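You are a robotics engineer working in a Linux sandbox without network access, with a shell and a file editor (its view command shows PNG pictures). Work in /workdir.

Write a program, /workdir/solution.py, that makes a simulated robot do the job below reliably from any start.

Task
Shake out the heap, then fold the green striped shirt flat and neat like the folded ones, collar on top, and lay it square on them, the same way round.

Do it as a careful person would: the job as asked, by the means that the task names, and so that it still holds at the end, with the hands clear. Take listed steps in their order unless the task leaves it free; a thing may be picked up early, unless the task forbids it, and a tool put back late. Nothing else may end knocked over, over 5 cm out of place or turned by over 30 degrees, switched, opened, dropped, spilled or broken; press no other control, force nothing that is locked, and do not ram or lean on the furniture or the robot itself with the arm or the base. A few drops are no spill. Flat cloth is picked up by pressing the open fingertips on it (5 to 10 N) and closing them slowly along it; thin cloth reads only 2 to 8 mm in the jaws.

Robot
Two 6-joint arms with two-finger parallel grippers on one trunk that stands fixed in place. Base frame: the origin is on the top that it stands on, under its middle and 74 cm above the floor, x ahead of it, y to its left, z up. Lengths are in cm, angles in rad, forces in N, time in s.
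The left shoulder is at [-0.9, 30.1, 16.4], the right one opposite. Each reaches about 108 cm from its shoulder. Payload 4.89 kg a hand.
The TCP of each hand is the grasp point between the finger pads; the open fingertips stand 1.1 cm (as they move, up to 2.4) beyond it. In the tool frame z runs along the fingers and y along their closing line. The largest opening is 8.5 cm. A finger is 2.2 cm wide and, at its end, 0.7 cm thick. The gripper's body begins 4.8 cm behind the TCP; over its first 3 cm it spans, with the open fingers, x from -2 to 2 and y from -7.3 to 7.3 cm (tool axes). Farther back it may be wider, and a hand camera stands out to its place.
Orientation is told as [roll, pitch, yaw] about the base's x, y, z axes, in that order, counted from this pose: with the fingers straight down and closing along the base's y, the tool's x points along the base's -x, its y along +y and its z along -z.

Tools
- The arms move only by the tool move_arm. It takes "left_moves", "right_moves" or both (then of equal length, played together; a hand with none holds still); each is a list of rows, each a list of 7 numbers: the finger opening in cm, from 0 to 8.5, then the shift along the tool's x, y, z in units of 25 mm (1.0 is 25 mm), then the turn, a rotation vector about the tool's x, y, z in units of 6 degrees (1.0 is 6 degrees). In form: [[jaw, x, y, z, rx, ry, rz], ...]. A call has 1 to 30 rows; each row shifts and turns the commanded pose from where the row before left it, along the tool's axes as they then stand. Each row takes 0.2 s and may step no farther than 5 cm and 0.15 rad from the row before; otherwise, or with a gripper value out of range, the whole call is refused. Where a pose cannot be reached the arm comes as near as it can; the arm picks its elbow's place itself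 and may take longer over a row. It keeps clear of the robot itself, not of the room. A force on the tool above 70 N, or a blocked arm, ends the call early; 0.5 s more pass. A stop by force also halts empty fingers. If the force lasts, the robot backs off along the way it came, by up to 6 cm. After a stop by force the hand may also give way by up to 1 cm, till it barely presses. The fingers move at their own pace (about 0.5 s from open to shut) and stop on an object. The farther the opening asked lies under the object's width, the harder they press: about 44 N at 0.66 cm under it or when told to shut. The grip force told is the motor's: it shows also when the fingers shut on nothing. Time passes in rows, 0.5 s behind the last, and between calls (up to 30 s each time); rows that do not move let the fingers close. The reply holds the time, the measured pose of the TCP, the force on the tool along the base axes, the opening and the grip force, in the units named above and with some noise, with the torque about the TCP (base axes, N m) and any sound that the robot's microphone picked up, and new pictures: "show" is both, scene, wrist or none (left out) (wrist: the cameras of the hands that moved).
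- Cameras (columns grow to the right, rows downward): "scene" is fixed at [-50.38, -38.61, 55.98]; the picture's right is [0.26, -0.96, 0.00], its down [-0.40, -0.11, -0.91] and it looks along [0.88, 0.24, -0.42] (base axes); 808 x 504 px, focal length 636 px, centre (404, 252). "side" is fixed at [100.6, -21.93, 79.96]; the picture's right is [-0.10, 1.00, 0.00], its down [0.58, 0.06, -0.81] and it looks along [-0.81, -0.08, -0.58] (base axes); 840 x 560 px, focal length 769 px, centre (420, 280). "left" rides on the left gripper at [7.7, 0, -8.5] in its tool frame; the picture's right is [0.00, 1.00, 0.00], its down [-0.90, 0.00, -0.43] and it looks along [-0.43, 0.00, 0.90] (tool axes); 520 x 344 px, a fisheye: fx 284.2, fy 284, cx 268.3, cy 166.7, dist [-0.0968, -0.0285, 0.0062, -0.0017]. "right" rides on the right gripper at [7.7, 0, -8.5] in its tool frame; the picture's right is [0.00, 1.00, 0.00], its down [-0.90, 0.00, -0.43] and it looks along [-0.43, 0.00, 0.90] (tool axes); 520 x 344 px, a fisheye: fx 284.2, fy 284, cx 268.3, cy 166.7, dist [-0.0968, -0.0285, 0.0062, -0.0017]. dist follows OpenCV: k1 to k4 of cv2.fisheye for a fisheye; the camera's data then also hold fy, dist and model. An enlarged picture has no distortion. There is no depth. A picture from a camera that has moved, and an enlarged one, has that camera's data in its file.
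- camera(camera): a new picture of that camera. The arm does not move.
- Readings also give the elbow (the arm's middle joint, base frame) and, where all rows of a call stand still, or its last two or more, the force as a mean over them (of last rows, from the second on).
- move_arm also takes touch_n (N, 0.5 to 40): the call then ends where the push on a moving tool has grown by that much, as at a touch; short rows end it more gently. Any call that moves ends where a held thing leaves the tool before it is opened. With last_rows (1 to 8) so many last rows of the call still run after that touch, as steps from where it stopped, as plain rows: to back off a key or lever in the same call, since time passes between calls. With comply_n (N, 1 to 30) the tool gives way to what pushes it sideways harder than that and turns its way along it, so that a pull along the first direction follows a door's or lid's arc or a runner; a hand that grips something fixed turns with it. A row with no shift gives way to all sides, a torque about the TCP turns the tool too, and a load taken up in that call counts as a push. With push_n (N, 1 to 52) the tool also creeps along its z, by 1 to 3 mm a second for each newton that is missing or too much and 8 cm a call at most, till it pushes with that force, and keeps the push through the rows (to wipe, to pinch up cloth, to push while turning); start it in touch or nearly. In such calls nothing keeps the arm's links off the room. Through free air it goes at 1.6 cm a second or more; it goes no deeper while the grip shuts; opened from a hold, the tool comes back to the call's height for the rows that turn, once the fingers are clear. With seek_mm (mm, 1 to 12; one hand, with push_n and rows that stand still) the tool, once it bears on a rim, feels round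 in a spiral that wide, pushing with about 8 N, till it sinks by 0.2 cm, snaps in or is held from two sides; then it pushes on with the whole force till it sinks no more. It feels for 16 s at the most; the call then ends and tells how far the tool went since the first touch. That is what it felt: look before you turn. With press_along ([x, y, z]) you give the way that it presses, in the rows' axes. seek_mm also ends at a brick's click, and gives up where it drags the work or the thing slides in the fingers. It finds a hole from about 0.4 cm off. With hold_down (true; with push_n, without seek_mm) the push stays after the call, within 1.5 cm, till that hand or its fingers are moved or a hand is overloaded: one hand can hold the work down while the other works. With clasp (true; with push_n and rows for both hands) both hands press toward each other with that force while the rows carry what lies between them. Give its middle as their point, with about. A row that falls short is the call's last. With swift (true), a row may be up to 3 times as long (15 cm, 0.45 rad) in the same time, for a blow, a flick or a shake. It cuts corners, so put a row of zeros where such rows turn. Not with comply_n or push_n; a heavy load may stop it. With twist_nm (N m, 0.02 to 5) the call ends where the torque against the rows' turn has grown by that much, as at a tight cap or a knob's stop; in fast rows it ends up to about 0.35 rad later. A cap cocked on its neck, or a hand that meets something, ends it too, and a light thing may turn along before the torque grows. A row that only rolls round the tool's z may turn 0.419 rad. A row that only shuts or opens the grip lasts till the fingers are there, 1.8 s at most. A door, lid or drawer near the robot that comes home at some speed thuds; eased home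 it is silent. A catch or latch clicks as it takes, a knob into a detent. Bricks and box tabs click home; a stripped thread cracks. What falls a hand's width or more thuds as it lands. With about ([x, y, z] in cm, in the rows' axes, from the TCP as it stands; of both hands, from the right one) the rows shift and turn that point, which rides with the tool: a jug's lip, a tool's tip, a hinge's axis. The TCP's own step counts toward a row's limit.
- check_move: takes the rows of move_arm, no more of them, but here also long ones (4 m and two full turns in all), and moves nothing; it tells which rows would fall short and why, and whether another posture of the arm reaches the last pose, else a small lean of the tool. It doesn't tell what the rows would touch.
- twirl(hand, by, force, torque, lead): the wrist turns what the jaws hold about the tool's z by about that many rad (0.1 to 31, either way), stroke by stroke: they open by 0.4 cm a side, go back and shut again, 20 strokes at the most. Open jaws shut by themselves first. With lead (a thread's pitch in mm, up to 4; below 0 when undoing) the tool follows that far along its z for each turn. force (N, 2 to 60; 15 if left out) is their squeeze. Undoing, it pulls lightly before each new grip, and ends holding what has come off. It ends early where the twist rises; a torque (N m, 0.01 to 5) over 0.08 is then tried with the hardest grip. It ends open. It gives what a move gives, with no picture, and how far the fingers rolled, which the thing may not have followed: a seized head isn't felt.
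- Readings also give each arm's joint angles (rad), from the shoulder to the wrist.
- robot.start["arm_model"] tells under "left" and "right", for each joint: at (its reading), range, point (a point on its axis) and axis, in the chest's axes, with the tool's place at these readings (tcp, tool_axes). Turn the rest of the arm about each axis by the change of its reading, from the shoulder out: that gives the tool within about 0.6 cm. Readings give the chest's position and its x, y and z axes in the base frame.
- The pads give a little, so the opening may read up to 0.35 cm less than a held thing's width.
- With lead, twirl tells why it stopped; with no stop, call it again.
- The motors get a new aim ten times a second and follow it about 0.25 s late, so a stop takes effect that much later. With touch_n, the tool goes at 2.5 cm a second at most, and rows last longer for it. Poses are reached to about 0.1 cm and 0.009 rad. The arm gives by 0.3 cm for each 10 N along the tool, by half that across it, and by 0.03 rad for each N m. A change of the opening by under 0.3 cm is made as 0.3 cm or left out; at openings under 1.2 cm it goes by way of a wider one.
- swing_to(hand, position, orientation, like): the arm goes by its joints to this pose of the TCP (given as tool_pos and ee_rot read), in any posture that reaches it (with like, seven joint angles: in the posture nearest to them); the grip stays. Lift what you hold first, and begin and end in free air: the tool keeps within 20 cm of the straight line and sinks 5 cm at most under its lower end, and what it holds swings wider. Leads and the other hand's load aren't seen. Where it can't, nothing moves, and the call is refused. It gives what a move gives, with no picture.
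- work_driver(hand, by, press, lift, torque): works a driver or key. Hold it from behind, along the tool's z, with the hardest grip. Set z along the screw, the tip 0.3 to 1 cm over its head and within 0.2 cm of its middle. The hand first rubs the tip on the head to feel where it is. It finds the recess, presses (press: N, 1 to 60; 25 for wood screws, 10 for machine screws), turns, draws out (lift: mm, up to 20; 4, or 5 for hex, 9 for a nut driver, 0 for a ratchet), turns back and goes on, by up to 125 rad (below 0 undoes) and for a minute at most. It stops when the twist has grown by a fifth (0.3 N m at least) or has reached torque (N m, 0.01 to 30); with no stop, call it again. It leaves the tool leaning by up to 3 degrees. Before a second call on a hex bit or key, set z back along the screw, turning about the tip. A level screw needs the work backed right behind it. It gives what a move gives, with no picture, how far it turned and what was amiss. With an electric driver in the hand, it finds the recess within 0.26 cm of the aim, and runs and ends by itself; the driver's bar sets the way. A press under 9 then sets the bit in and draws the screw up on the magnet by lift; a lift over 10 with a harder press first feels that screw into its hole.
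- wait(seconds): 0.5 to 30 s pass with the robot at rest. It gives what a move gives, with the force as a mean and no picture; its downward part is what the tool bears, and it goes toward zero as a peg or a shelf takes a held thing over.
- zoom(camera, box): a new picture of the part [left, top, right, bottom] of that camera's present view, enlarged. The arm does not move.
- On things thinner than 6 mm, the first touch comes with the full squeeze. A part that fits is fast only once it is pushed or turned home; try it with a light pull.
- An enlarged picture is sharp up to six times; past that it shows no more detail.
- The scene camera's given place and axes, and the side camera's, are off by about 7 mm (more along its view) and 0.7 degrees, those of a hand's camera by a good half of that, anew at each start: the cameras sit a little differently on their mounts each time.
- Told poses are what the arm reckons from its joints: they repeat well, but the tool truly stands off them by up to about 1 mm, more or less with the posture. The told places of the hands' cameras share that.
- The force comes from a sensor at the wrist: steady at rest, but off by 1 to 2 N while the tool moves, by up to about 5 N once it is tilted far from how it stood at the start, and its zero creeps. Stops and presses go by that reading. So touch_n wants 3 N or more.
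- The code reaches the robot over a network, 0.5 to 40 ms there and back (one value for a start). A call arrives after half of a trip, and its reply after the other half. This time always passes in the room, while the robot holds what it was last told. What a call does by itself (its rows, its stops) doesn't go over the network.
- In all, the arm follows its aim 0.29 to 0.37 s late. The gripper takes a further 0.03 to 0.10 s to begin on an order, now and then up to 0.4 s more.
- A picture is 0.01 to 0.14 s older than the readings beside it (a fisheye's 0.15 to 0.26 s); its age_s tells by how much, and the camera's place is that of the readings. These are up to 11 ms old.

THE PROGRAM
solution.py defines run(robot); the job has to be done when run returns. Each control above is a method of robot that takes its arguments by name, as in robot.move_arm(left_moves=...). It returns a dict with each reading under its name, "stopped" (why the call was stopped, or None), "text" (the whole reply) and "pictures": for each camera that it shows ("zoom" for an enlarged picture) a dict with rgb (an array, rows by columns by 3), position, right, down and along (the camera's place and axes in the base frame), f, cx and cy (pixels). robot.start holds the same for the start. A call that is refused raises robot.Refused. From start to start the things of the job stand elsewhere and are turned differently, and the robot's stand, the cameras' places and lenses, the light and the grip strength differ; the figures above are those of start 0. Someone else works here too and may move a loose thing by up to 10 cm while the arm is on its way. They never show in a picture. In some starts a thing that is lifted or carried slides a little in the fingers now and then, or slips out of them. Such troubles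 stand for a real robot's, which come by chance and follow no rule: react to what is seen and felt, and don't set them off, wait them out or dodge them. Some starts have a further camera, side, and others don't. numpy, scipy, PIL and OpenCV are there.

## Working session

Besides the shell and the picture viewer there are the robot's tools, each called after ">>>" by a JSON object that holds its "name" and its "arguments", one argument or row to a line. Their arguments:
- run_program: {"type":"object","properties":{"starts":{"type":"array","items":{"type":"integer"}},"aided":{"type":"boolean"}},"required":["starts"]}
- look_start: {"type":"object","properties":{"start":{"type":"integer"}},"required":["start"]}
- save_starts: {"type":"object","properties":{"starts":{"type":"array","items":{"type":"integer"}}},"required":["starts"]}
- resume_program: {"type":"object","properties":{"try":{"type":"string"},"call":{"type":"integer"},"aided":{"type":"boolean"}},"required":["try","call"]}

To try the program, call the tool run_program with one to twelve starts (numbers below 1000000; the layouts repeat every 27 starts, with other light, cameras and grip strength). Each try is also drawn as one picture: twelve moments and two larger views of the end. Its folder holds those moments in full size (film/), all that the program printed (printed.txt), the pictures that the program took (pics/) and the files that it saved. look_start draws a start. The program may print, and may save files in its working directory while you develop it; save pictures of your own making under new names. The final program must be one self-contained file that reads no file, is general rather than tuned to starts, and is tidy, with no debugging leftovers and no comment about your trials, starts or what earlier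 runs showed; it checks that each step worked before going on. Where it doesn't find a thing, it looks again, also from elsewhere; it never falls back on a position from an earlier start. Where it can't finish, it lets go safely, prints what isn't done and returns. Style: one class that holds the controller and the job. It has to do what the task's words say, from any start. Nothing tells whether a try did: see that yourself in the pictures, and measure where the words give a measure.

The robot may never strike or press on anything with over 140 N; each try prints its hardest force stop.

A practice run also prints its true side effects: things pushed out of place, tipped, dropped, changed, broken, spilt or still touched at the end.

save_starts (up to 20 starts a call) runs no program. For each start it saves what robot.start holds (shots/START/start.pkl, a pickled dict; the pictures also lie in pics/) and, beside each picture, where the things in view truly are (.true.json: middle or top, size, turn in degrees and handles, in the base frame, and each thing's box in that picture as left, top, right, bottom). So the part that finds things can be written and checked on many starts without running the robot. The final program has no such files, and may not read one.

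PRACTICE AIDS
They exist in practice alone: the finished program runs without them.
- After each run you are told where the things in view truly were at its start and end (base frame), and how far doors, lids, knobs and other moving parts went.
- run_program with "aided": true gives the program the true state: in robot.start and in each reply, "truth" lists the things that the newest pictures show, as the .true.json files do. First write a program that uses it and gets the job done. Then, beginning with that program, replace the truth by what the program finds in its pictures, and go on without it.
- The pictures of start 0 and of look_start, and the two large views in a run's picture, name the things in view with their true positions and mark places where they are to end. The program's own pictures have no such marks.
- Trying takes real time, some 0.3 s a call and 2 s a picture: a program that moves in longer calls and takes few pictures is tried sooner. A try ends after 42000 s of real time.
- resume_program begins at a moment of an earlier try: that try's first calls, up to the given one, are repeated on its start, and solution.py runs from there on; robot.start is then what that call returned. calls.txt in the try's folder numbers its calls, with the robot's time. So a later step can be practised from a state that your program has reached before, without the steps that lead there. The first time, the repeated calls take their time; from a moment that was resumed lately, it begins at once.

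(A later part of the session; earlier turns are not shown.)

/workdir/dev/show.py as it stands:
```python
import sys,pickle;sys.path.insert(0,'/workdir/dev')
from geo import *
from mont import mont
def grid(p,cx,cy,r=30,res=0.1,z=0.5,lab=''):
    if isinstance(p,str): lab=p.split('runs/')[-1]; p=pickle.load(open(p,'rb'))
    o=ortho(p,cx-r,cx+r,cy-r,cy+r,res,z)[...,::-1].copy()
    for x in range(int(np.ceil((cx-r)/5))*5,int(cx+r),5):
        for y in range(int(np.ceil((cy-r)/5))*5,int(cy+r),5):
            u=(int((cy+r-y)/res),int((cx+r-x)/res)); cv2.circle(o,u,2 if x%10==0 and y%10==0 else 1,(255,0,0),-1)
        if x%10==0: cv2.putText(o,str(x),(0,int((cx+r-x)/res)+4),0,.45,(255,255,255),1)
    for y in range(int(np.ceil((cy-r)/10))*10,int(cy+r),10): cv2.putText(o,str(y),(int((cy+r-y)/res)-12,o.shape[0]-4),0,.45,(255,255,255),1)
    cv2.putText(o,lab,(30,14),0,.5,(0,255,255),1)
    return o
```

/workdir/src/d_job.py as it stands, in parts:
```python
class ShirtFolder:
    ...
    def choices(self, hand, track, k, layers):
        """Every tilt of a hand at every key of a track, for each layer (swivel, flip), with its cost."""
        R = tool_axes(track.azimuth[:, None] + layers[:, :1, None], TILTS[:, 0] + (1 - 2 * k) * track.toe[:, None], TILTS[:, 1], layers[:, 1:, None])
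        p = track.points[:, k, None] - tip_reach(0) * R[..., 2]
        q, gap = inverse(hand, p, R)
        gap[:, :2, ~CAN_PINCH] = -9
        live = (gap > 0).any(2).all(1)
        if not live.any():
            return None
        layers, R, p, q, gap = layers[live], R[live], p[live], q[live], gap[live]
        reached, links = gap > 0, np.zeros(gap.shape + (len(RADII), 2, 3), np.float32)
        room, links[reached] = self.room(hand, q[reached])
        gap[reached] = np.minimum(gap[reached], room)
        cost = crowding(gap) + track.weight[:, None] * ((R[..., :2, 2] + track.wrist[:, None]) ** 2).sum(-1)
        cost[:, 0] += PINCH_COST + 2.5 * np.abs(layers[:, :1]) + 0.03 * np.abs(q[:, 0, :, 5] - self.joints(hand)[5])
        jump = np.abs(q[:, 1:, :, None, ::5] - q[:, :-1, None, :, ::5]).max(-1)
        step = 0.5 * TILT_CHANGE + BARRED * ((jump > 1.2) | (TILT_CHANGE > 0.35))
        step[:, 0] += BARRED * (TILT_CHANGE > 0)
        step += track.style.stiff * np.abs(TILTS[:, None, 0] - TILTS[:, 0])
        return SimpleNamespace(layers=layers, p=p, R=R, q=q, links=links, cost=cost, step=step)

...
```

```bash
cd /workdir; sed -n 420,560p src/d_job.py; echo ------; cat dev/v7.py; echo ------; cat dev/log_tail.py; echo ------; cat dev/hfold.py
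```

```text
            safe = min(widest, apart * (0.5 + 0.5 * np.sqrt(max(1, AREA / area(view)))))

            def track(frame, span):
                ends = place(frame, [(13, span / 2), (13, -span / 2)])
                ends = ends[::1 if effort(grips, ends) < effort(grips, ends[::-1]) else -1]
                return lay_track(SHAKE, grips, floor, ends, frame[1], slack=max(0.1, span - safe))

            ends, hem = place(frames, [(13, widest / 2), (13, -widest / 2)]), place(frames, [(-13, 13), (-13, -13)])
            guess = np.minimum(effort(grips, ends), effort(grips, ends[:, ::-1])) + effort(hem)
            plan = self.best_place(frames, misfit, guess, lambda frame: [
                track(frame, widest), *(pinch_track(SPREAD, place(frame, [(u, 14), (u, -14)])) for u in (-10, -16))], 40)
            if plan:
                break
        else:
            return False
        self.shakes += 1
        frame = plan.frame
        if self.take(plan):
            self.follow({hand: (way.p[[plan.track.hang + 1]], way.R[[plan.track.hang + 1]])
                         for hand, way in plan.ways.items()}, touch_n=4)
            span = np.linalg.norm(np.subtract(*(p + tip_reach(0) * R[:, 2] for p, R in map(self.pose, HANDS))))
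            if span < widest - 1:
                layers = {hand: way.layer[None] for hand, way in plan.ways.items()}
                plan = self.plan_with(track(frame, max(safe, span - 1.5)), layers) or plan
                self.carry(plan, [plan.track.hang + 1])
            self.carry(plan, plan.track.hang + np.array([2, 1, 2, 1, 1]), step=14, turn=0.42, swift=True)
            self.lay(plan, plan.track.hang + 2)
            self.outline = place(frame, [(13, 23), (13, -23), (-16, 17), (-16, -17)])
        return True

    def spread(self, view, hem):
        """Lift the shirt by the corners of its hem and lay it out face up; False if there is no way to."""
        uv = local(hem, view.points)
        inset, side = SPREAD.grip
        grips = place(hem, [(uv[np.abs(uv[:, 1] - v) < 1.5, 0].min() + inset, v) for v in (side, -side)])
        face_up = sample(view, 1.0 * view.white, place(hem, grid(5, 12, -11, 11, 0.5))).mean() > 0.2
        ends = np.array([(inset - LENGTH / 2, side), (inset - LENGTH / 2, -side)])[::1 if face_up else -1]
        tucks = [(TUCK.grips - (LENGTH / 2, 0)) * (1, s) for s in (1, -1)]
        middle = np.array([(HALF_FOLD - LENGTH / 2, STACK.side), (HALF_FOLD - LENGTH / 2, -STACK.side)])
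        body = [(u, *rest) for u in np.linspace(-21, 21, 7) for rest in ((3.5, 1, 1), (10, 1.5, 1.2), (15.5, 0.5, 0.25))]
        frames, misfit = self.places(body + [(-21, 14, 1, 0.6), (12, 23, 0, 0.15), (26, 8, 0, 0.15)])
        guess = effort(grips, place(frames, ends)) + sum(effort(place(frames, tuck)) for tuck in tucks)
        guess += effort(place(frames, middle), self.stack_ends(STACK.side))

        def tracks(frame):
            return [lay_track(SPREAD, grips, 0.3, place(frame, ends), -frame[1]), self.stack_track(place(frame, middle)),
                    *(tuck_track(place(frame, tuck), s * left_of(frame[1]), TUCK.reach) for tuck, s in zip(tucks, (1, -1)))]

        plan = self.best_place(frames, misfit, guess, tracks)
        if not plan:
            return False
        if self.take(plan, lambda xy: unit(grips.mean(0) - xy)):
            self.lay(plan)
            self.outline = place(plan.frame, [(u, s * v) for u, v in ((-22, 17), (12, 25), (22, 10)) for s in (1, -1)])
        return True

    def tuck(self, view, frame, side):
        """Turn one side of the shirt under along its outer stripe; False if there is no way to."""
        grips = np.array([on_stripe(view, frame, u, side * SIDE_FOLD) + side * (v - SIDE_FOLD) * left_of(frame[1])
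                          for u, v in TUCK.grips])
        outward = side * left_of(frame[1])
        plan = self.plan(tuck_track(grips, outward, TUCK.reach))
        if plan and self.take(plan, lambda xy: -outward):
            self.lay(plan)
        return bool(plan)

    def stack_ends(self, side):
        return place(self.pile, [(STACK.inset - FOLDED[0], s * side) for s in (1, -1)])

    def stack_track(self, grips):
        start = place(self.pile, (FOLDED[0] + 3, 0))
        return lay_track(STACK, grips, 0.5, self.stack_ends(np.linalg.norm(grips[1] - grips[0]) / 2), -self.pile[1],
                         PILE_TOP + 0.3, bulge=10 * (start[0] < 0))

    def stack(self, view, frame):
        """Pinch the strip across its middle and lay it doubled on the pile; False if there is no way to."""
        uv = local(frame, view.points)
        u = np.percentile(uv[:, 0], 99.8) - (LENGTH - HALF_FOLD)
        across = uv[np.abs(uv[:, 0] - u) < 3, 1]
        self.find_pile((place(frame, (LENGTH / 2, 0)), frame[1]))
        for side in np.arange(STACK.side, 7.6, 0.6):
            grips = place(frame, [(u, (across.min() + across.max()) / 2 + s * side) for s in (1, -1)])
            plan = self.plan(self.stack_track(grips))
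            if plan:
                if self.take(plan):
                    self.lay(plan)
                    self.stacked = True
                return True
        return False

    def step(self):
        """Look at the shirt and do the next thing that it needs."""
        view = self.find_shirt()
        if self.shakes:
            found = {sides: match(view, shape) for sides, shape in FRONTS.items()}
            sides = max(found, key=lambda sides: found[sides][1])
            frame, score = found[sides]
            uv = local(frame, view.points)
            whole = np.ptp(uv[:, 0]) > LENGTH - 2.5
            if whole and score > (0.84 if len(sides) == 2 else 0.72):
                sides = [s for s in (1, -1) if np.percentile(s * uv[:, 1], 99.8) > FOLDED[1] + 2 and self.tucks[s] < 2]
                if not sides and self.stack(view, frame):
                    return
                for side in sides:
                    if self.tuck(view, frame, side):
                        self.tucks[side] += 1
                        return
            self.tucks = {1: 0, -1: 0}
            hem, score = match(view, HEM)
            if score > 0.93 and self.spread(view, hem):
                return
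        if not self.shake_out(view):
            raise RuntimeError("the shirt is out of reach")

    def run(self):
        self.shakes, self.tucks, self.stacked = 0, {1: 0, -1: 0}, False
        self.survey()
        for _ in range(6):
            self.step()
            if self.stacked:
                self.look(ring(self.pile[0], 17), PILE_TOP)
                return


def run(robot):
    ShirtFolder(robot).run()
------

_path=[(23,26),(23,20),(17,16),(9,10),(4.5,6),(1.5,3),(0,1.5)]
def _s(side,a=7.9,b=8.0,**k): return {'STACK.side':side,'STACK.jaw':6.,'STACK.push':8,'STACK.inset':2.4,'STACK.tilt':.4,'STACK.path':_path,'TUCK.grips':np.array([[1.5,a],[38,b]]),**{'STACK.'+n:v for n,v in k.items()}}
CARRY=SimpleNamespace(jaw=6.,push=8,closing=np.pi/2,swivels=np.radians([0,20,-20]),length=15,path=[(17,22),(17,16),(12,12),(6,7),(1.5,3),(0,1.5)],tilt=0.,toe=([0],[0]),firm=2.5,stiff=2,speed=3.,grip=(5.0,6.3),h=0)
VARIANTS={14:_s(4.5,toe=([9,15],[0,.21])), 4:_s(4.5,early=.9), 25:_s(6.3,toe=([15,22],[0,.38])),
 15:{**_s(6.3,8.5,8.7),'CARRY.h':11}, 16:{**_s(6.3,8.5,8.7),'CARRY.h':8,'CARRY.closing':0.,'CARRY.jaw':5.,'CARRY.grip':(6.5,8.2)}, 10:{**_s(6.3,8.5,8.7),'CARRY.h':13,'CARRY.jaw':7.5,'CARRY.grip':(3.5,6.3)}}
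------


import os, pickle, time, traceback


class Dev(ShirtFolder):
    t0, shots, label = time.time(), 0, 'survey'

    def note(s, tag, full=False):
        l = s.state
        t = next((t for t in l.get('truth') or [] if t['name'].startswith('green')), None)
        hands = [f"{h[0]}:{np.round(s.pose(h)[0], 1)} w={l[h + '_width']} g={l[h + '_grasp_force']:.0f} F={np.round(l[h + '_contact_force']).astype(int)}" for h in HANDS] if full else []
        with open('log.txt', 'a') as f:
            print(f"[{tag}] t={l['time_s']:.0f} r={time.time() - s.t0:.0f}", *hands, f"| own {t['own_corners']} neck {t['neck']} open {t['lies_open']} top {t['top_z']}" if t else '', file=f)

    def follow(s, *a, **k):
        ok = super().follow(*a, **k)
        if not ok: s.note('SHORT ' + str(s.state['stopped'])[:110] + ' ' + str(s.state.get('text'))[-0:0], True)
        return ok

    def picture(s, hand):
        p = super().picture(hand)
        if s.pile is not None:
            r = s.robot.zoom(camera=hand, box=[268 - 165, 0, 268 + 165, 330]); s.state['truth'] = r.get('truth')
            s.shots += 1; pickle.dump({**r['pictures']['zoom'], 'fish': p, 'pile': s.pile, 'table': s.table, 'spot': s.spot}, open(f'{s.shots:02d}_{s.label}.pkl', 'wb')); s.note('look ' + s.label)
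        return p

    def look(s, points, z=0.0):
        s.spot = (points.min(0) + points.max(0)) / 2
        return super().look(points, z)

    def snap(s):
        r = s.robot.camera(camera='side' if 'side' in s.robot.start['pictures'] else 'scene'); s.state['truth'] = r.get('truth')

    def pinch(s, plan, toward=None):
        s.label = next(k for k, v in globals().items() if v is plan.track.style).lower()
        s.note(f"{s.label} cost {plan.cost:.1f} " + ' '.join(f"{h} sw{np.degrees(w.layer[0]):.0f} " + '/'.join(str(np.degrees(np.arcsin(-w.R[i][:2, 2] @ np.array([left_of(d), d]).T)).round().astype(int)) for i in (1, -2) for d in [heading(plan.track.azimuth[i])]) for h, w in plan.ways.items()))
        ok = super().pinch(plan, toward); s.note(f'shut {ok}', True); return ok

    def send(s, rows, **k):
        super().send(rows, **k)
        if k.get('push_n') or k.get('touch_n'): s.note('push' if k.get('push_n') else 'stretch', True)

    def lay(s, plan, first=None):
        if s.label != 'tuck': s.snap(); s.note('hang', True)
        super().lay(plan, first); s.snap(); s.note('free')

    def let_go(s, plan, key=-1):
        s.note('laid', True); super().let_go(plan, key)

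    def find_pile(s, shirt=None):
        old, s.label = s.label, 'pile'; super().find_pile(shirt); s.label = old
        s.note(f'pile {s.pile[0].round(1)} {np.degrees(bearing(s.pile[1])):.1f}')

    def find_shirt(s):
        v = super().find_shirt()
        if s.shakes:
            M = {k: match(v, P) for k, P in FRONTS.items()}; k = max(M, key=lambda k: M[k][1]); uv = local(M[k][0], v.points)
            prof = [np.percentile(uv[np.abs(uv[:, 0] - u) < 1.5, 1], [0, 100]).round(1).tolist() if (np.abs(uv[:, 0] - u) < 1.5).any() else None for u in (3, 20, 35)]
            s.note(f'seen {k} {M[k][1]:.2f} area {area(v):.0f} {prof if M[k][1] > .6 else ""} u {np.percentile(uv[:, 0], [.2, 99.8]).round(1)}')
        return v


def run(robot):
    for k, v in VARIANTS.get(int(os.getcwd().split('start')[-1].split('_')[0]), {}).items(): setattr(globals()[k.split('.')[0]], k.split('.')[1], v)
    s = Dev(robot)
    try: s.run()
    except Exception:
        if 'mock' in os.getcwd(): raise
        print(traceback.format_exc()[-500:])
------


def halve_track(grips, onward):
    h = CARRY.h; T = 17.7 - h + 2 + 17.7 + 2
    keys = [at(grips + d * onward, z) for d, z in ((0, .6 * h), (2, h), (T - 13, h), (T - 5, 5.5), (T - 1.5, 3), (T, 1.8))]
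    return hand_track(STACK, grips, .5, keys, [0.] * len(keys), onward)


def _stack_track(s, grips):
    if not CARRY.h: return ShirtFolder.stack_track(s, grips)
    return halve_track(grips, left_of(unit(grips[0] - grips[1])))


def _stack(s, view, frame):
    if not CARRY.h: return ShirtFolder.stack(s, view, frame)
    uv = local(frame, view.points); u = np.percentile(uv[:, 0], 99.8) - 21.8; across = uv[np.abs(uv[:, 0] - u) < 3, 1]
    grips = place(frame, [(u, (across.min() + across.max()) / 2 + k * STACK.side) for k in (1, -1)])
    plan = s.plan(halve_track(grips, -frame[1]))
    if not s.take(plan): return True
    s.lay(plan); s.label = 'halve'
    c = plan.track.points[-2].mean(0)[:2] + 8.6 * frame[1]
    pic = s.look(ring(c, 15), 2.)
    pk, score = match(top_view(pic, c, 16, 2.), PACKAGE)
    if 'mock' in os.getcwd(): pk = c, frame[1]
    s.note(f'package {score:.2f} {local((c, frame[1]), pk[0]).round(1)}')
    gu, gv = CARRY.grip; grips = place(pk, [(gu, gv), (gu, -gv)]); d = CARRY.jaw / 2 - .3
    lateral = CARRY.closing == 0
    toward = (lambda xy: unit(grips.mean(0) - xy)) if lateral else (lambda xy: -pk[1])
    ends = place(s.pile, [(gu, gv - d), (gu, d - gv)] if lateral else [(gu - d, gv), (gu - d, -gv)])
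    track = lay_track(CARRY, grips, 1., ends, s.pile[1], PILE_TOP + .3)
    if lateral: track.points[2:track.hang + 1] = (lambda P: P.mean(1, keepdims=True) + (gv - d) * unit(P - P.mean(1, keepdims=True)))(track.points[2:track.hang + 1])
    plan = s.plan(track)
    if not plan: s.note('no carry plan'); s.stacked = True; return True
    if s.take(plan, toward):
        s.snap(); s.note('hang', True)
        s.carry(plan, range(plan.track.hang + 1, len(plan.track.points) - 1), step=3.)
        s.send({h: [[0, 0, 0, 0, 0, 0, 0]] * 5 for h in HANDS}, push_n=3)
        rows = {}
        for h in HANDS:
            p, R = s.pose(h); away = unit(p[:2] - ends.mean(0)) if lateral else s.pile[1]
            js = np.linspace(1.5, CARRY.jaw, 6); tr = np.r_[tip_reach(1), tip_reach(js)]
            rows[h] = [[float(j), 0, float(R[:2, 1] @ away * d / 2.5 / 6), float(tr[i] - tr[i + 1]) / 2.5, 0, 0, 0] for i, j in enumerate(js)]
        s.send(rows); s.note('spread', True)
        s.follow({h: ([s.pose(h)[0] - 3 * s.pose(h)[1][:, 2], w.p[-1]], [s.pose(h)[1], w.R[-1]]) for h, w in plan.ways.items()}); s.snap()
    s.label = 'stack'; s.stacked = True
    return True
Dev.stack, Dev.stack_track = _stack, _stack_track
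_places = Dev.places
Dev.places = lambda s, fp: _places(s, fp + [(-32, 9, 1, 1.5)] * bool(CARRY.h and len(fp) > 10))
```

```bash
cd /workdir; cat dev/sim.py; echo -----; cat dev/mock.py; echo -----; cat dev/ends.py; echo ----; cat dev/stages.py; ls runs; nproc
```

```text
import sys,os,pickle,json,time,traceback; sys.path.insert(0,'/workdir/dev')
from kin import audit
exec(''.join(open(f'/workdir/src/{n}.py').read() for n in ('a_geometry','b_vision','c_tracks','d_job'))+(open(os.environ['TAIL']).read() if 'TAIL' in os.environ else ''))
LAY=json.load(open('/workdir/dev/layouts.json'))
vv,uu=np.mgrid[:344,:520]; x,y=(uu-268.3)/284.2,(vv-166.7)/284.; rd=np.hypot(x,y)+1e-9; th=rd.copy(); K=[-0.0968,-0.0285,0.0062,-0.0017]
for _ in range(30): th=np.clip(th+rd-th*np.polyval([*K[::-1],1],th**2),0,1.3)
RAY=np.stack([np.sin(th)*x/rd,np.sin(th)*y/rd,np.cos(th)],-1)
GREEN,WHITE=(50,140,80),(225,225,220)
def body(u,v):
    v=np.abs(v); top=np.where(v<5,41+.35*v,42.8-.38*(v-5))
    return (u>0)&(u<top)&((v<16.1)|(u>26)&(v<25-.55*np.abs(u-31)))
class Sim:
    class Refused(Exception): pass
    def __init__(s,n):
        s.start=pickle.load(open(f'/workdir/shots/{n%27}/start.pkl','rb')); s.st=dict(s.start); s.n=0; L=LAY[str(n%27)]; s.rng=np.random.default_rng(n)
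        s.table=((np.array(L['table'][0]),np.array(L['table'][1])),np.array(L['table'][2])); s.pile=tuple(map(np.array,L['seen_pile']))
        C=np.array(L['heap']['own_corners'])[:,:2]; s.kind='heap'; s.fr=(C[2:].mean(0),unit(C[2]-C[3])); s.face=1 if (n//27)%2 else -1; s.tucked=set(); s.grip={}; s.log=[]; s.trail=[]; s.worst=(9,)
        s.shapes=[]
    def reply(s,**k): return {**s.st,'stopped':None,'text':'',**k}
    def tip(s,h):
        R=Rotation.from_euler('xyz',s.st[h+'_ee_rot']).as_matrix()@TOOL_DOWN; return np.array(s.st[h+'_tool_pos'])+2.4*R[:,2],R
    def move_arm(s,left_moves=None,right_moves=None,swift=False,push_n=0,**kw):
        s.n+=1; T={}; n=len(left_moves or right_moves); assert 0<n<=30; rel=False
        for h,rows in zip(HANDS,(left_moves,right_moves)):
            p=np.array(s.st[h+'_tool_pos'],float);R=s.tip(h)[1];P=[];Q=[]
            for r in rows or [[0,0,0,0,0,0,0]]*n:
                r=np.array(r,float);k=3 if swift else 1
                assert np.linalg.norm(r[1:4])*2.5<=5*k and np.linalg.norm(r[4:])*np.radians(6)<=.15*k and 0<=r[0]<=8.5,r
                p=p+R@r[1:4]*2.5;R=R@Rotation.from_rotvec(r[4:]*np.radians(6)).as_matrix();P.append(p);Q.append(R)
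            T[h]=(np.array(P),np.array(Q))
            if rows:
                if h in s.grip and r[0]>0: rel=True; s.grip[h]=(s.grip[h],s.tip(h)[0][:2])
                s.st[h+'_tool_pos']=p.tolist(); s.st[h+'_ee_rot']=Rotation.from_matrix(R@TOOL_DOWN).as_euler('xyz').tolist(); s.st[h+'_joint angles']=np.insert(inverse(h,p,R)[0],2,0).tolist()
                s.st[h+'_width']=float(r[0]) or .4; s.st[h+'_contact_force']=[0,0,push_n]
                if r[0]==0 and h not in s.grip: s.grip[h]=local(s.fr,s.tip(h)[0])*(1,s.face); s.trail=[]
        s.trail+=list(np.mean([(T[h][0]+2.4*T[h][1][:,:,2]) for h in s.grip],0)) if s.grip and not rel else []
        if rel: s.release()
        g=audit(*T['left'],*T['right']); k=min(g,key=lambda k:g[k].min()); s.worst=min(s.worst,(round(float(g[k].min()),1),s.n,str(k)))
        s.st['time_s']+=.2*n+.5
        return s.reply()
    def release(s):
        G,E=map(np.array,zip(*s.grip.values())); s.grip={}
        if len(G)==1: s.kind='heap'; s.fr=(E[0],s.fr[1]); s.log.append('drag'); return
        d=unit(s.trail[-1][:2]-s.trail[-5][:2]); b=unit(E[0]-E[1]); a=left_of(b)*np.sign(left_of(b)@d)
        if s.kind=='heap': s.face=s.face*np.sign(left_of(a)@b)*np.sign(G[0,0]-G[1,0]); s.fr=(E.mean(0)-26*a,a); s.kind='half'
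        elif G[:,0].max()<5: s.face=np.sign(G[0,1]-G[1,1])*np.sign(left_of(-a)@b); s.fr=(E.mean(0)+a*G[0,0],-a); s.kind='flat'; s.tucked=set()
        elif np.ptp(G[:,0])>20: s.tucked.add(np.sign(G[0,1])); s.log.append('tuck'); return
        else:
            s.face=np.sign(G[0,1]-G[1,1])*np.sign(left_of(-a)@b); s.fr=(E.mean(0)+a*(G[0,0]+1.2),-a); s.kind='pack'
            s.log.append(f'pack {local(s.pile,place(s.fr,(31.4,0))).round(1)} face {s.face:.0f}'); return
        s.log.append(f"{s.kind}{'+' if s.face>0 else '-'} {place(s.fr,(21 if s.kind=='flat' else 13,0)).round().astype(int)} {np.degrees(bearing(s.fr[1])):.0f}"); s.shapes.append((s.kind,s.fr))
    def draw(s,hit):
        xy=hit(0); img=np.where((outside(*s.table,xy)<0)[...,None],(170,105,60),(190,150,108)).astype(np.uint8)
        def put(m,u,v,face=1): img[m]=GREEN; img[m&(front_print(u,v)>0)&(face>0)]=WHITE
        img[outside(s.pile,BOARD,hit(1))<0]=(190,150,90)
        u,v=np.moveaxis(local(s.pile,hit(5)),-1,0); u=u+32.4; put(body(u,v)&(u>21.2)&(np.abs(v)<9),u,v)
        u,v=np.moveaxis(local(s.fr,hit(7.5 if s.kind=='pack' else .5)),-1,0)
        if s.kind=='heap': put((np.hypot(u/10.3,v/7.5)<1)&(np.abs(u)+.9*np.abs(v)<10.3),u*.7+v+20,v*.7-u)
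        else:
            m=body(u,v)
            for t in s.tucked: m&=t*v<9.3
            put(m&{'half':u<28,'pack':u>20.2,'flat':True}[s.kind],u,v,s.face)
        return img
    def camera(s,camera):
        if camera not in HANDS: return s.reply()
        p,R=s.tip(camera); p=p-2.4*R[:,2]; e=p+R@CAMERA; A=np.array([R@a for a in ([0,1,0],unit(vec(-.9,0,-.43)),unit(vec(-.43,0,.9)))]); d=RAY@A; dz=np.minimum(d[...,2:],-.02)
        img=s.draw(lambda z:e[:2]+d[...,:2]*(z-e[2])/dz); s.st['time_s']+=.05
        return s.reply(pictures={camera:dict(rgb=img,position=e,right=A[0],down=A[1],along=A[2],f=284.2,fy=284.,cx=268.3,cy=166.7,dist=K,model='fisheye')})
    def wait(s,seconds): return s.reply()
    def zoom(s,camera,box): return s.reply(pictures={'zoom':s.start['pictures']['scene']})
def one(n):
    m=Sim(n); t0=time.time(); d=f'/tmp/mock_start{n}'; os.makedirs(d,exist_ok=True); os.chdir(d); os.system('rm -f log.txt')
    try: run(m)
    except Exception: m.log.append(traceback.format_exc()[-int(os.environ.get('TB',70)):])
    xy=grid(-30,90,-75,75,.75)[::-1,::-1]; im=m.draw(lambda z:xy)[...,::-1].copy(); P=lambda q:np.stack([(75-q[...,1])/.75,(90-q[...,0])/.75],-1).astype(np.int32)
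    for c in ((6,42),(6,-42),(0,0)): cv2.circle(im,tuple(map(int,P(vec(*c)))),10,(60,60,60),-1)
    for k,fr in m.shapes: cv2.polylines(im,[P(place(fr,[(0,-16),(0,16),(26,16),(27,24),(27,-24),(26,-16)] if k=='half' else [(0,-16),(0,16),(26,16),(31,25),(43,5),(43,-5),(31,-25),(26,-16)]))],True,(255,0,0) if k=='half' else (0,0,255),1)
    cv2.putText(im,str(n),(3,14),0,.5,(0,0,0),1)
    return f"{n} t={m.st['time_s']:.0f} cpu={time.time()-t0:.0f} {m.worst if m.worst[0]<-.3 else ''} "+' | '.join(m.log),im
if __name__=='__main__':
    import multiprocessing as mp; cv2.setNumThreads(1); ims=[]
    for t,im in mp.Pool(2,maxtasksperchild=1).imap(one,[int(n) for n in sys.argv[1:]]): print(t,flush=True); ims.append(im)
    ims+=[0*ims[0]]*(-len(ims)%9); cv2.imwrite('/workdir/dev/m1.jpg',np.vstack([np.hstack(ims[i:i+9]) for i in range(0,len(ims),9)]))
-----
import sys,os,pickle,runpy,json,shutil; sys.path.insert(0,'/workdir/dev')
import numpy as np
from base import rpy,R0,Rot,H
from kin import audit,ik
class Mock:
    class Refused(Exception): pass
    def __init__(s,start): s.start=start; s.st=dict(start); s.n=0
    def reply(s,**k): return {**s.st,'stopped':None,'text':'','pictures':s.start['pictures'],'truth':s.start['truth'],**k}
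    def move_arm(s,left_moves=None,right_moves=None,swift=False,**kw):
        s.n+=1; T={}; n=len(left_moves or right_moves); assert n<=30
        for h,rows in zip(H,(left_moves,right_moves)):
            p=np.array(s.st[h+'_tool_pos'],float);R=rpy(*s.st[h+'_ee_rot']);P=[];Q=[]
            for r in rows or [[s.st[h+'_width'],0,0,0,0,0,0]]*n:
                r=np.array(r,float);k=3 if swift else 1
                assert np.linalg.norm(r[1:4])*2.5<=5*k and np.linalg.norm(r[4:])*np.radians(6)<=(.15*k if r[4] or r[5] or r[1:4].any() else .419) and 0<=r[0]<=8.53,r
                p=p+R@r[1:4]*2.5;R=R@Rot.from_rotvec(r[4:]*np.radians(6)).as_matrix();P.append(p);Q.append(R)
            T[h]=(np.array(P),np.array(Q)); s.st[h+'_tool_pos']=p.tolist(); s.st[h+'_ee_rot']=Rot.from_matrix(R@R0).as_euler('xyz').tolist(); s.st[h+'_width']=float(r[0]); s.st[h+'_joint angles']=np.insert(ik(h,p,R)[0],2,0).tolist()
        g=audit(*T['left'],*T['right']); k=min(g,key=lambda k:g[k].min())
        if g[k].min()<-0.3: print('   call',s.n,'row',g[k].argmin()+1,'of',n,k,g[k].min().round(1))
        s.st['time_s']+=.2*n+.5
        return s.reply()
    def camera(s,camera): return s.reply()
    def zoom(s,camera,box): return s.reply(pictures={'zoom':s.start['pictures']['scene']})
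    def wait(s,seconds): s.st['time_s']+=seconds; return s.reply()
    def check_move(s,**k): return s.reply(text='every row is in reach')
if __name__=='__main__':
    for n in map(int,sys.argv[1:]):
        st=pickle.load(open(f'/workdir/shots/{n%27}/start.pkl','rb')); st['truth']=json.load(open(f'/workdir/shots/{n%27}/pics/000_scene.true.json'))['things']
        d=f'/tmp/mock_start{n}'; os.makedirs(d,exist_ok=True); os.chdir(d)
        m=Mock(st); print('start',n); runpy.run_path('/workdir/solution.py')['run'](m); print('   time',round(m.st['time_s'],1))
-----
import sys,glob,json,pickle,os; sys.path.insert(0,'/workdir/dev')
from geo import *
# run starts out: side-camera crops of the last hang and the end, and the last wrist view
rows=[]
def crop(f,P,r):
    p=json.load(open(f[:-3]+'json')); p=p.get('camera',p); im=cv2.imread(f); u,v=project(p,P); k=p['f']*r/np.linalg.norm(np.array(p['position'])-P)
    M=np.array([[190/k,0,190-u*190/k],[0,190/k,190-v*190/k]]); return cv2.warpAffine(im,M,(380,380),flags=cv2.INTER_CUBIC)
for n in sys.argv[2].split(','):
    d=f'/workdir/runs/{sys.argv[1]}_start{n}'; z=sorted(glob.glob(d+'/[0-9][0-9]_stack.pkl'))
    if not z: continue
    p=pickle.load(open(z[0],'rb')); c,a=p['pile']; fs=sorted(glob.glob(d+'/pics/*_side.png'))[1:] or sorted(glob.glob(d+'/pics/*_scene.png'))[1:]
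    b=np.array([-a[1],a[0]]); g=np.arange(17,-17,-34/380); XY=c+g[:,None,None]*a+g[None,:,None]*b
    uv=project(p,np.concatenate([XY,np.full((380,380,1),7.3)],-1)).astype(np.float32); top=cv2.remap(p['rgb'],uv[...,0],uv[...,1],cv2.INTER_CUBIC)[...,::-1].copy()
    for m,col in((0,(0,0,255)),(2.5,(255,0,0))): cv2.rectangle(top,(int((17-9.1-m)*380/34),int((17-11.2-m)*380/34)),(int((17+9.1+m)*380/34),int((17+11.2+m)*380/34)),col,1)
    cv2.putText(top,n,(4,16),0,.6,(0,255,255),1)
    rows.append(np.vstack([crop(fs[-2],np.r_[c+14*a,22],20),crop(fs[-1],np.r_[c,5],17),top]))
cv2.imwrite(sys.argv[3],np.hstack(rows),[1,88])
----
import sys,glob,os; sys.path.insert(0,'/workdir/dev')
from show import *
# usage: run starts(comma) out [res] [max]
run=sys.argv[1]; rows=[]; res=float(sys.argv[4]) if len(sys.argv)>4 else .2; mx=int(sys.argv[5]) if len(sys.argv)>5 else 7
for n in sys.argv[2].split(','):
    ims=[]
    for f in sorted(glob.glob(f'/workdir/runs/{run}_start{n}/[0-9][0-9]_*.pkl')):
        if 'pile' in f or 'survey' in f: continue
        p=pickle.load(open(f,'rb')); c=p['spot']; end='stack' in f; k=.62 if end else 1
        im=grid(p,c[0],c[1],30*k,res*k,7 if end else .5,lab=n+' '+os.path.basename(f)[:-4])
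        if end:
            pc,a=p['pile']; b=np.array([-a[1],a[0]]); P=np.array([pc+a*u*11.2+b*v*9.1 for u,v in((1,1),(1,-1),(-1,-1),(-1,1))])
            cv2.polylines(im,[np.stack([(c[1]+30*k-P[:,1])/res/k,(c[0]+30*k-P[:,0])/res/k],1).astype(np.int32)],True,(0,0,255),1)
        ims.append(im)
    k=int(60/res)-1; rows.append(np.hstack([i[:k,:k] for i in ims[:mx]]))
w=max(r.shape[1] for r in rows)
cv2.imwrite(sys.argv[3],np.vstack([np.pad(r,((0,0),(0,w-r.shape[1]),(0,0))) for r in rows]),[1,88])
003_start12
004_start2
005_start0
005_start1
005_start10
005_start11
005_start12
005_start3
005_start4
005_start5
005_start6
005_start7
005_start8
005_start9
006_start13
006_start14
006_start15
006_start16
006_start17
006_start18
006_start19
006_start2
006_start20
006_start21
006_start22
006_start23
007_start24
007_start25
007_start26
008_start123
008_start15
008_start150
008_start42
008_start69
008_start96
009_start1
009_start12
009_start14
009_start15
009_start16
009_start25
010_start123
010_start15
010_start150
010_start42
010_start69
010_start96
011_start123
011_start15
011_start150
011_start42
011_start69
011_start96
012_start1
012_start12
012_start16
012_start18
012_start19
012_start2
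013_start1
013_start10
013_start16
013_start4
013_start8
013_start9
014_start1
015_start4
016_start1
016_start10
016_start14
016_start15
016_start16
016_start25
2
```

```bash
cd /workdir; sed -i 's/(1 - 2 \* k) \* track.toe/(2 * k - 1) * track.toe/' src/d_job.py; cat dev/v7.py dev/log_tail.py dev/hfold.py > /tmp/tail.py; dev/build.sh /tmp/tail.py; TAIL=/tmp/tail.py TB=400 OMP_NUM_THREADS=1 python dev/sim.py 14 4 25 15 16 10; for n in 14 4 25 15 16 10; do echo == $n; cut -d'|' -f1 /tmp/mock_start$n/log.txt | grep -E "(stack|carry) cost|SHORT|False|no carry"; done
```

```text
14 t=112 cpu=32  half+ [ 32 -19] -135 | flat+ [ 47 -19] -120 | tuck | tuck | pack [ 1.6 -0. ] face 1
4 t=120 cpu=33  half+ [ 32 -19] -135 | flat+ [ 35 -10] -135 | tuck | tuck | pack [ 1.7 -0. ] face 1
25 t=114 cpu=32  half+ [ 32 -19] -135 | flat+ [ 44 -13] 150 | tuck | tuck | pack [1.6 0. ] face 1
15 t=137 cpu=32  half+ [ 38 -34] -165 | flat+ [ 44 -37] -135 | tuck | tuck | pack [-7.2 42.6] face 1 | pack [ 2.3 -0. ] face -0
16 t=131 cpu=29  half+ [ 38 -34] -165 | flat+ [ 47 -19] 150 | tuck | tuck | pack [-5.2 59.6] face 1 | pack [ 6.6 -0. ] face -0
10 t=123 cpu=29  half+ [ 32 -40] -165 | flat+ [ 44 -19] 165 | tuck | tuck | pack [-11.2  50.7] face 1 | pack [ 0. -0.] face -0
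== 14
[stack cost 11.1 left sw0 [15  0]/[ 15 -57] right sw0 [-30   0]/[15  0]] t=86 r=31 
== 4
[stack cost 28.3 right sw0 [30  0]/[60 -7] left sw0 [0 0]/[ 30 -26]] t=95 r=33 
== 25
[stack cost 7.0 right sw0 [30  0]/[30  0] left sw0 [0 0]/[15 14]] t=90 r=64 
== 15
[stack cost 1.9 right sw0 [15  0]/[ 15 -29] left sw0 [0 0]/[0 0]] t=90 r=64 
[carry cost 5.8 right sw0 [15  0]/[ 30 -26] left sw0 [0 0]/[15  0]] t=110 r=64 
== 16
[stack cost 2.9 right sw0 [15  0]/[ 15 -14] left sw0 [-15   0]/[-15  29]] t=89 r=92 
[carry cost 1.8 right sw0 [0 0]/[  0 -15] left sw0 [15  0]/[0 0]] t=106 r=92 
== 10
[stack cost 1.6 right sw0 [15  0]/[ 15 -29] left sw0 [-15   0]/[-15   0]] t=83 r=92 
[carry cost 2.6 right sw0 [15  0]/[15  0] left sw0 [0 0]/[  0 -15]] t=100 r=93 
```

>>> {"name": "run_program", "arguments": {
  "starts": [14,4,25,15,16,10],
  "aided": true
}}

```text
start 14: the program ran to its end; ended at 159 s after 77 calls; force stops 0; side effects: none; picture: runs/017_start14/film.png
truly, at the start (base frame, cm): green striped shirt middle [41.6, -13.4, 3.2], its own corners (two of the hem, then the upper outer ends) [[48.9, -10.2, 0.1], [42.4, -13.5, 0.1], [33.5, -5.8, 0.1], [49.5, -18.7, 0.1]], the middle of its top edge [33.0, -14.2, 0.5], 21% lying open
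truly, at the end (base frame, cm): green striped shirt middle [17.9, 15.6, 6.3], its own corners (two of the hem, then the upper outer ends) [[13.5, 2.4, 5.8], [6.3, 18.9, 5.4], [12.5, 12.5, 6.5], [17.3, 12.9, 6.5]], the middle of its top edge [7.9, 11.6, 5.6], 29% lying open; folded striped shirt middle [17.3, 14.3, 3.9], turned 117.0 degrees; folded striped shirt middle [17.5, 15.1, 1.8], turned 115.0 degrees; shirt board middle [16.9, 14.7, 2.3], turned 116.0 degrees

start 4: the program ran to its end; ended at 123 s after 56 calls; force stops 3, the hardest at 115 N; side effects: none; picture: runs/017_start4/film.png
truly, at the start (base frame, cm): green striped shirt middle [40.7, -7.6, 3.2], its own corners (two of the hem, then the upper outer ends) [[45.1, -0.9, 0.1], [41.4, -7.2, 0.1], [29.8, -5.7, 0.1], [50.2, -7.6, 0.1]], the middle of its top edge [34.0, -13.0, 0.5], 20% lying open
truly, at the end (base frame, cm): green striped shirt middle [34.9, -10.7, 1.0], its own corners (two of the hem, then the upper outer ends) [[53.3, 2.8, 0.2], [45.1, 8.5, 0.2], [22.8, -17.9, 0.1], [29.8, -18.9, 0.1]], the middle of its top edge [20.8, -23.8, 0.7], 48% lying open
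093, in find_shirt
    v = super().find_shirt()
  File "solution.py", line 812, in find_shirt
    picture = self.look(outline)
  File "solution.py", line 1067, in look
    return super().look(points, z)
           ~~~~~~~~~~~~^^^^^^^^^^^
  File "solution.py", line 754, in look
    self.travel(best[2], dict.fromkeys(HANDS, 8.5))
    ~~~~~~~~~~~^^^^^^^^^^^^^^^^^^^^^^^^^^^^^^^^^^^^
  File "solution.py", line 556, in travel
    raise RuntimeError("an arm is held up")
RuntimeError: an arm is held up

start 25: the program ran to its end; ended at 160 s after 75 calls; force stops 0; side effects: none; picture: runs/017_start25/film.png
truly, at the start (base frame, cm): green striped shirt middle [50.8, -14.7, 3.2], its own corners (two of the hem, then the upper outer ends) [[56.3, -9.1, 0.1], [51.5, -14.5, 0.1], [40.4, -10.7, 0.1], [60.0, -16.8, 0.1]], the middle of its top edge [43.0, -18.7, 0.5], 21% lying open; folded striped shirt middle [16.6, 13.6, 3.9], turned 140.0 degrees
truly, at the end (base frame, cm): green striped shirt middle [16.5, 13.6, 6.8], its own corners (two of the hem, then the upper outer ends) [[17.3, 5.6, 5.9], [9.4, 12.1, 5.1], [11.8, 10.5, 6.0], [16.3, 7.1, 5.5]], the middle of its top edge [8.4, 5.2, 4.9], 28% lying open; folded striped shirt middle [16.6, 13.6, 3.9], turned 140.0 degrees; folded striped shirt middle [16.5, 14.4, 1.8], turned 137.0 degrees; shirt board middle [16.1, 13.8, 2.3], turned 138.0 degrees

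start 15: the program ran to its end; ended at 196 s after 85 calls; force stops 0; side effects: none; picture: runs/017_start15/film.png
truly, at the start (base frame, cm): green striped shirt middle [58.0, -27.9, 3.2], its own corners (two of the hem, then the upper outer ends) [[64.6, -23.5, 0.1], [58.7, -27.8, 0.1], [48.7, -21.8, 0.1], [66.6, -31.8, 0.1]], the middle of its top edge [49.6, -30.2, 0.5], 20% lying open; folded striped shirt middle [25.0, 5.3, 3.9], turned 130.0 degrees
truly, at the end (base frame, cm): green striped shirt middle [25.9, 9.8, 6.2], its own corners (two of the hem, then the upper outer ends) [[28.7, 17.2, 5.1], [21.1, 12.1, 5.1], [15.2, 13.8, 0.1], [37.0, 4.2, 5.2]], the middle of its top edge [25.5, 7.6, 5.3], 29% lying open; folded striped shirt middle [24.8, 4.8, 3.9], turned 128.0 degrees; folded striped shirt middle [24.9, 5.6, 1.8], turned 125.0 degrees; shirt board middle [24.5, 5.6, 2.3], turned 128.0 degrees

start 16: the program ran to its end; ended at 197 s after 79 calls; force stops 0; side effects: none; picture: runs/017_start16/film.png
truly, at the start (base frame, cm): green striped shirt middle [51.1, -28.1, 3.2], its own corners (two of the hem, then the upper outer ends) [[57.2, -22.9, 0.1], [51.8, -27.9, 0.1], [41.2, -23.1, 0.1], [60.1, -30.9, 0.1]], the middle of its top edge [43.0, -31.3, 0.5], 21% lying open; folded striped shirt middle [21.6, 8.5, 3.9], turned 135.0 degrees; folded striped shirt middle [21.5, 9.4, 1.8], turned 132.0 degrees; shirt board middle [21.1, 8.8, 2.3], turned 134.0 degrees
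truly, at the end (base frame, cm): green striped shirt middle [45.9, -18.0, 0.7], its own corners (two of the hem, then the upper outer ends) [[58.3, -41.2, 0.2], [71.8, -18.4, 1.6], [45.9, 2.5, 1.1], [32.0, -27.3, 0.1]], the middle of its top edge [29.8, -6.2, 0.4], 85% lying open; rod board middle [49.9, -44.9, -17.0], turned 135.0 degrees

start 10: the program ran to its end; ended at 177 s after 86 calls; force stops 0; side effects: none; picture: runs/017_start10/film.png
truly, at the start (base frame, cm): green striped shirt middle [44.6, -23.6, 3.2], its own corners (two of the hem, then the upper outer ends) [[51.9, -20.4, 0.1], [45.3, -23.7, 0.1], [36.4, -16.1, 0.1], [52.5, -28.8, 0.1]], the middle of its top edge [35.9, -24.5, 0.5], 21% lying open; folded striped shirt middle [24.6, 13.2, 3.9], turned 122.0 degrees; folded striped shirt middle [24.8, 14.0, 1.8], turned 120.0 degrees; shirt board middle [24.2, 13.5, 2.3], turned 121.0 degrees
truly, at the end (base frame, cm): green striped shirt middle [29.2, 12.9, 7.0], its own corners (two of the hem, then the upper outer ends) [[31.8, 8.9, 5.1], [32.8, 14.0, 5.5], [22.6, 13.7, 6.2], [26.0, 12.6, 5.3]], the middle of its top edge [23.1, 12.3, 5.1], 20% lying open; folded striped shirt middle [24.5, 13.1, 3.9], turned 122.0 degrees; folded striped shirt middle [24.7, 13.9, 1.8], turned 120.0 degrees; shirt board middle [24.2, 13.5, 2.3], turned 121.0 degrees
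```

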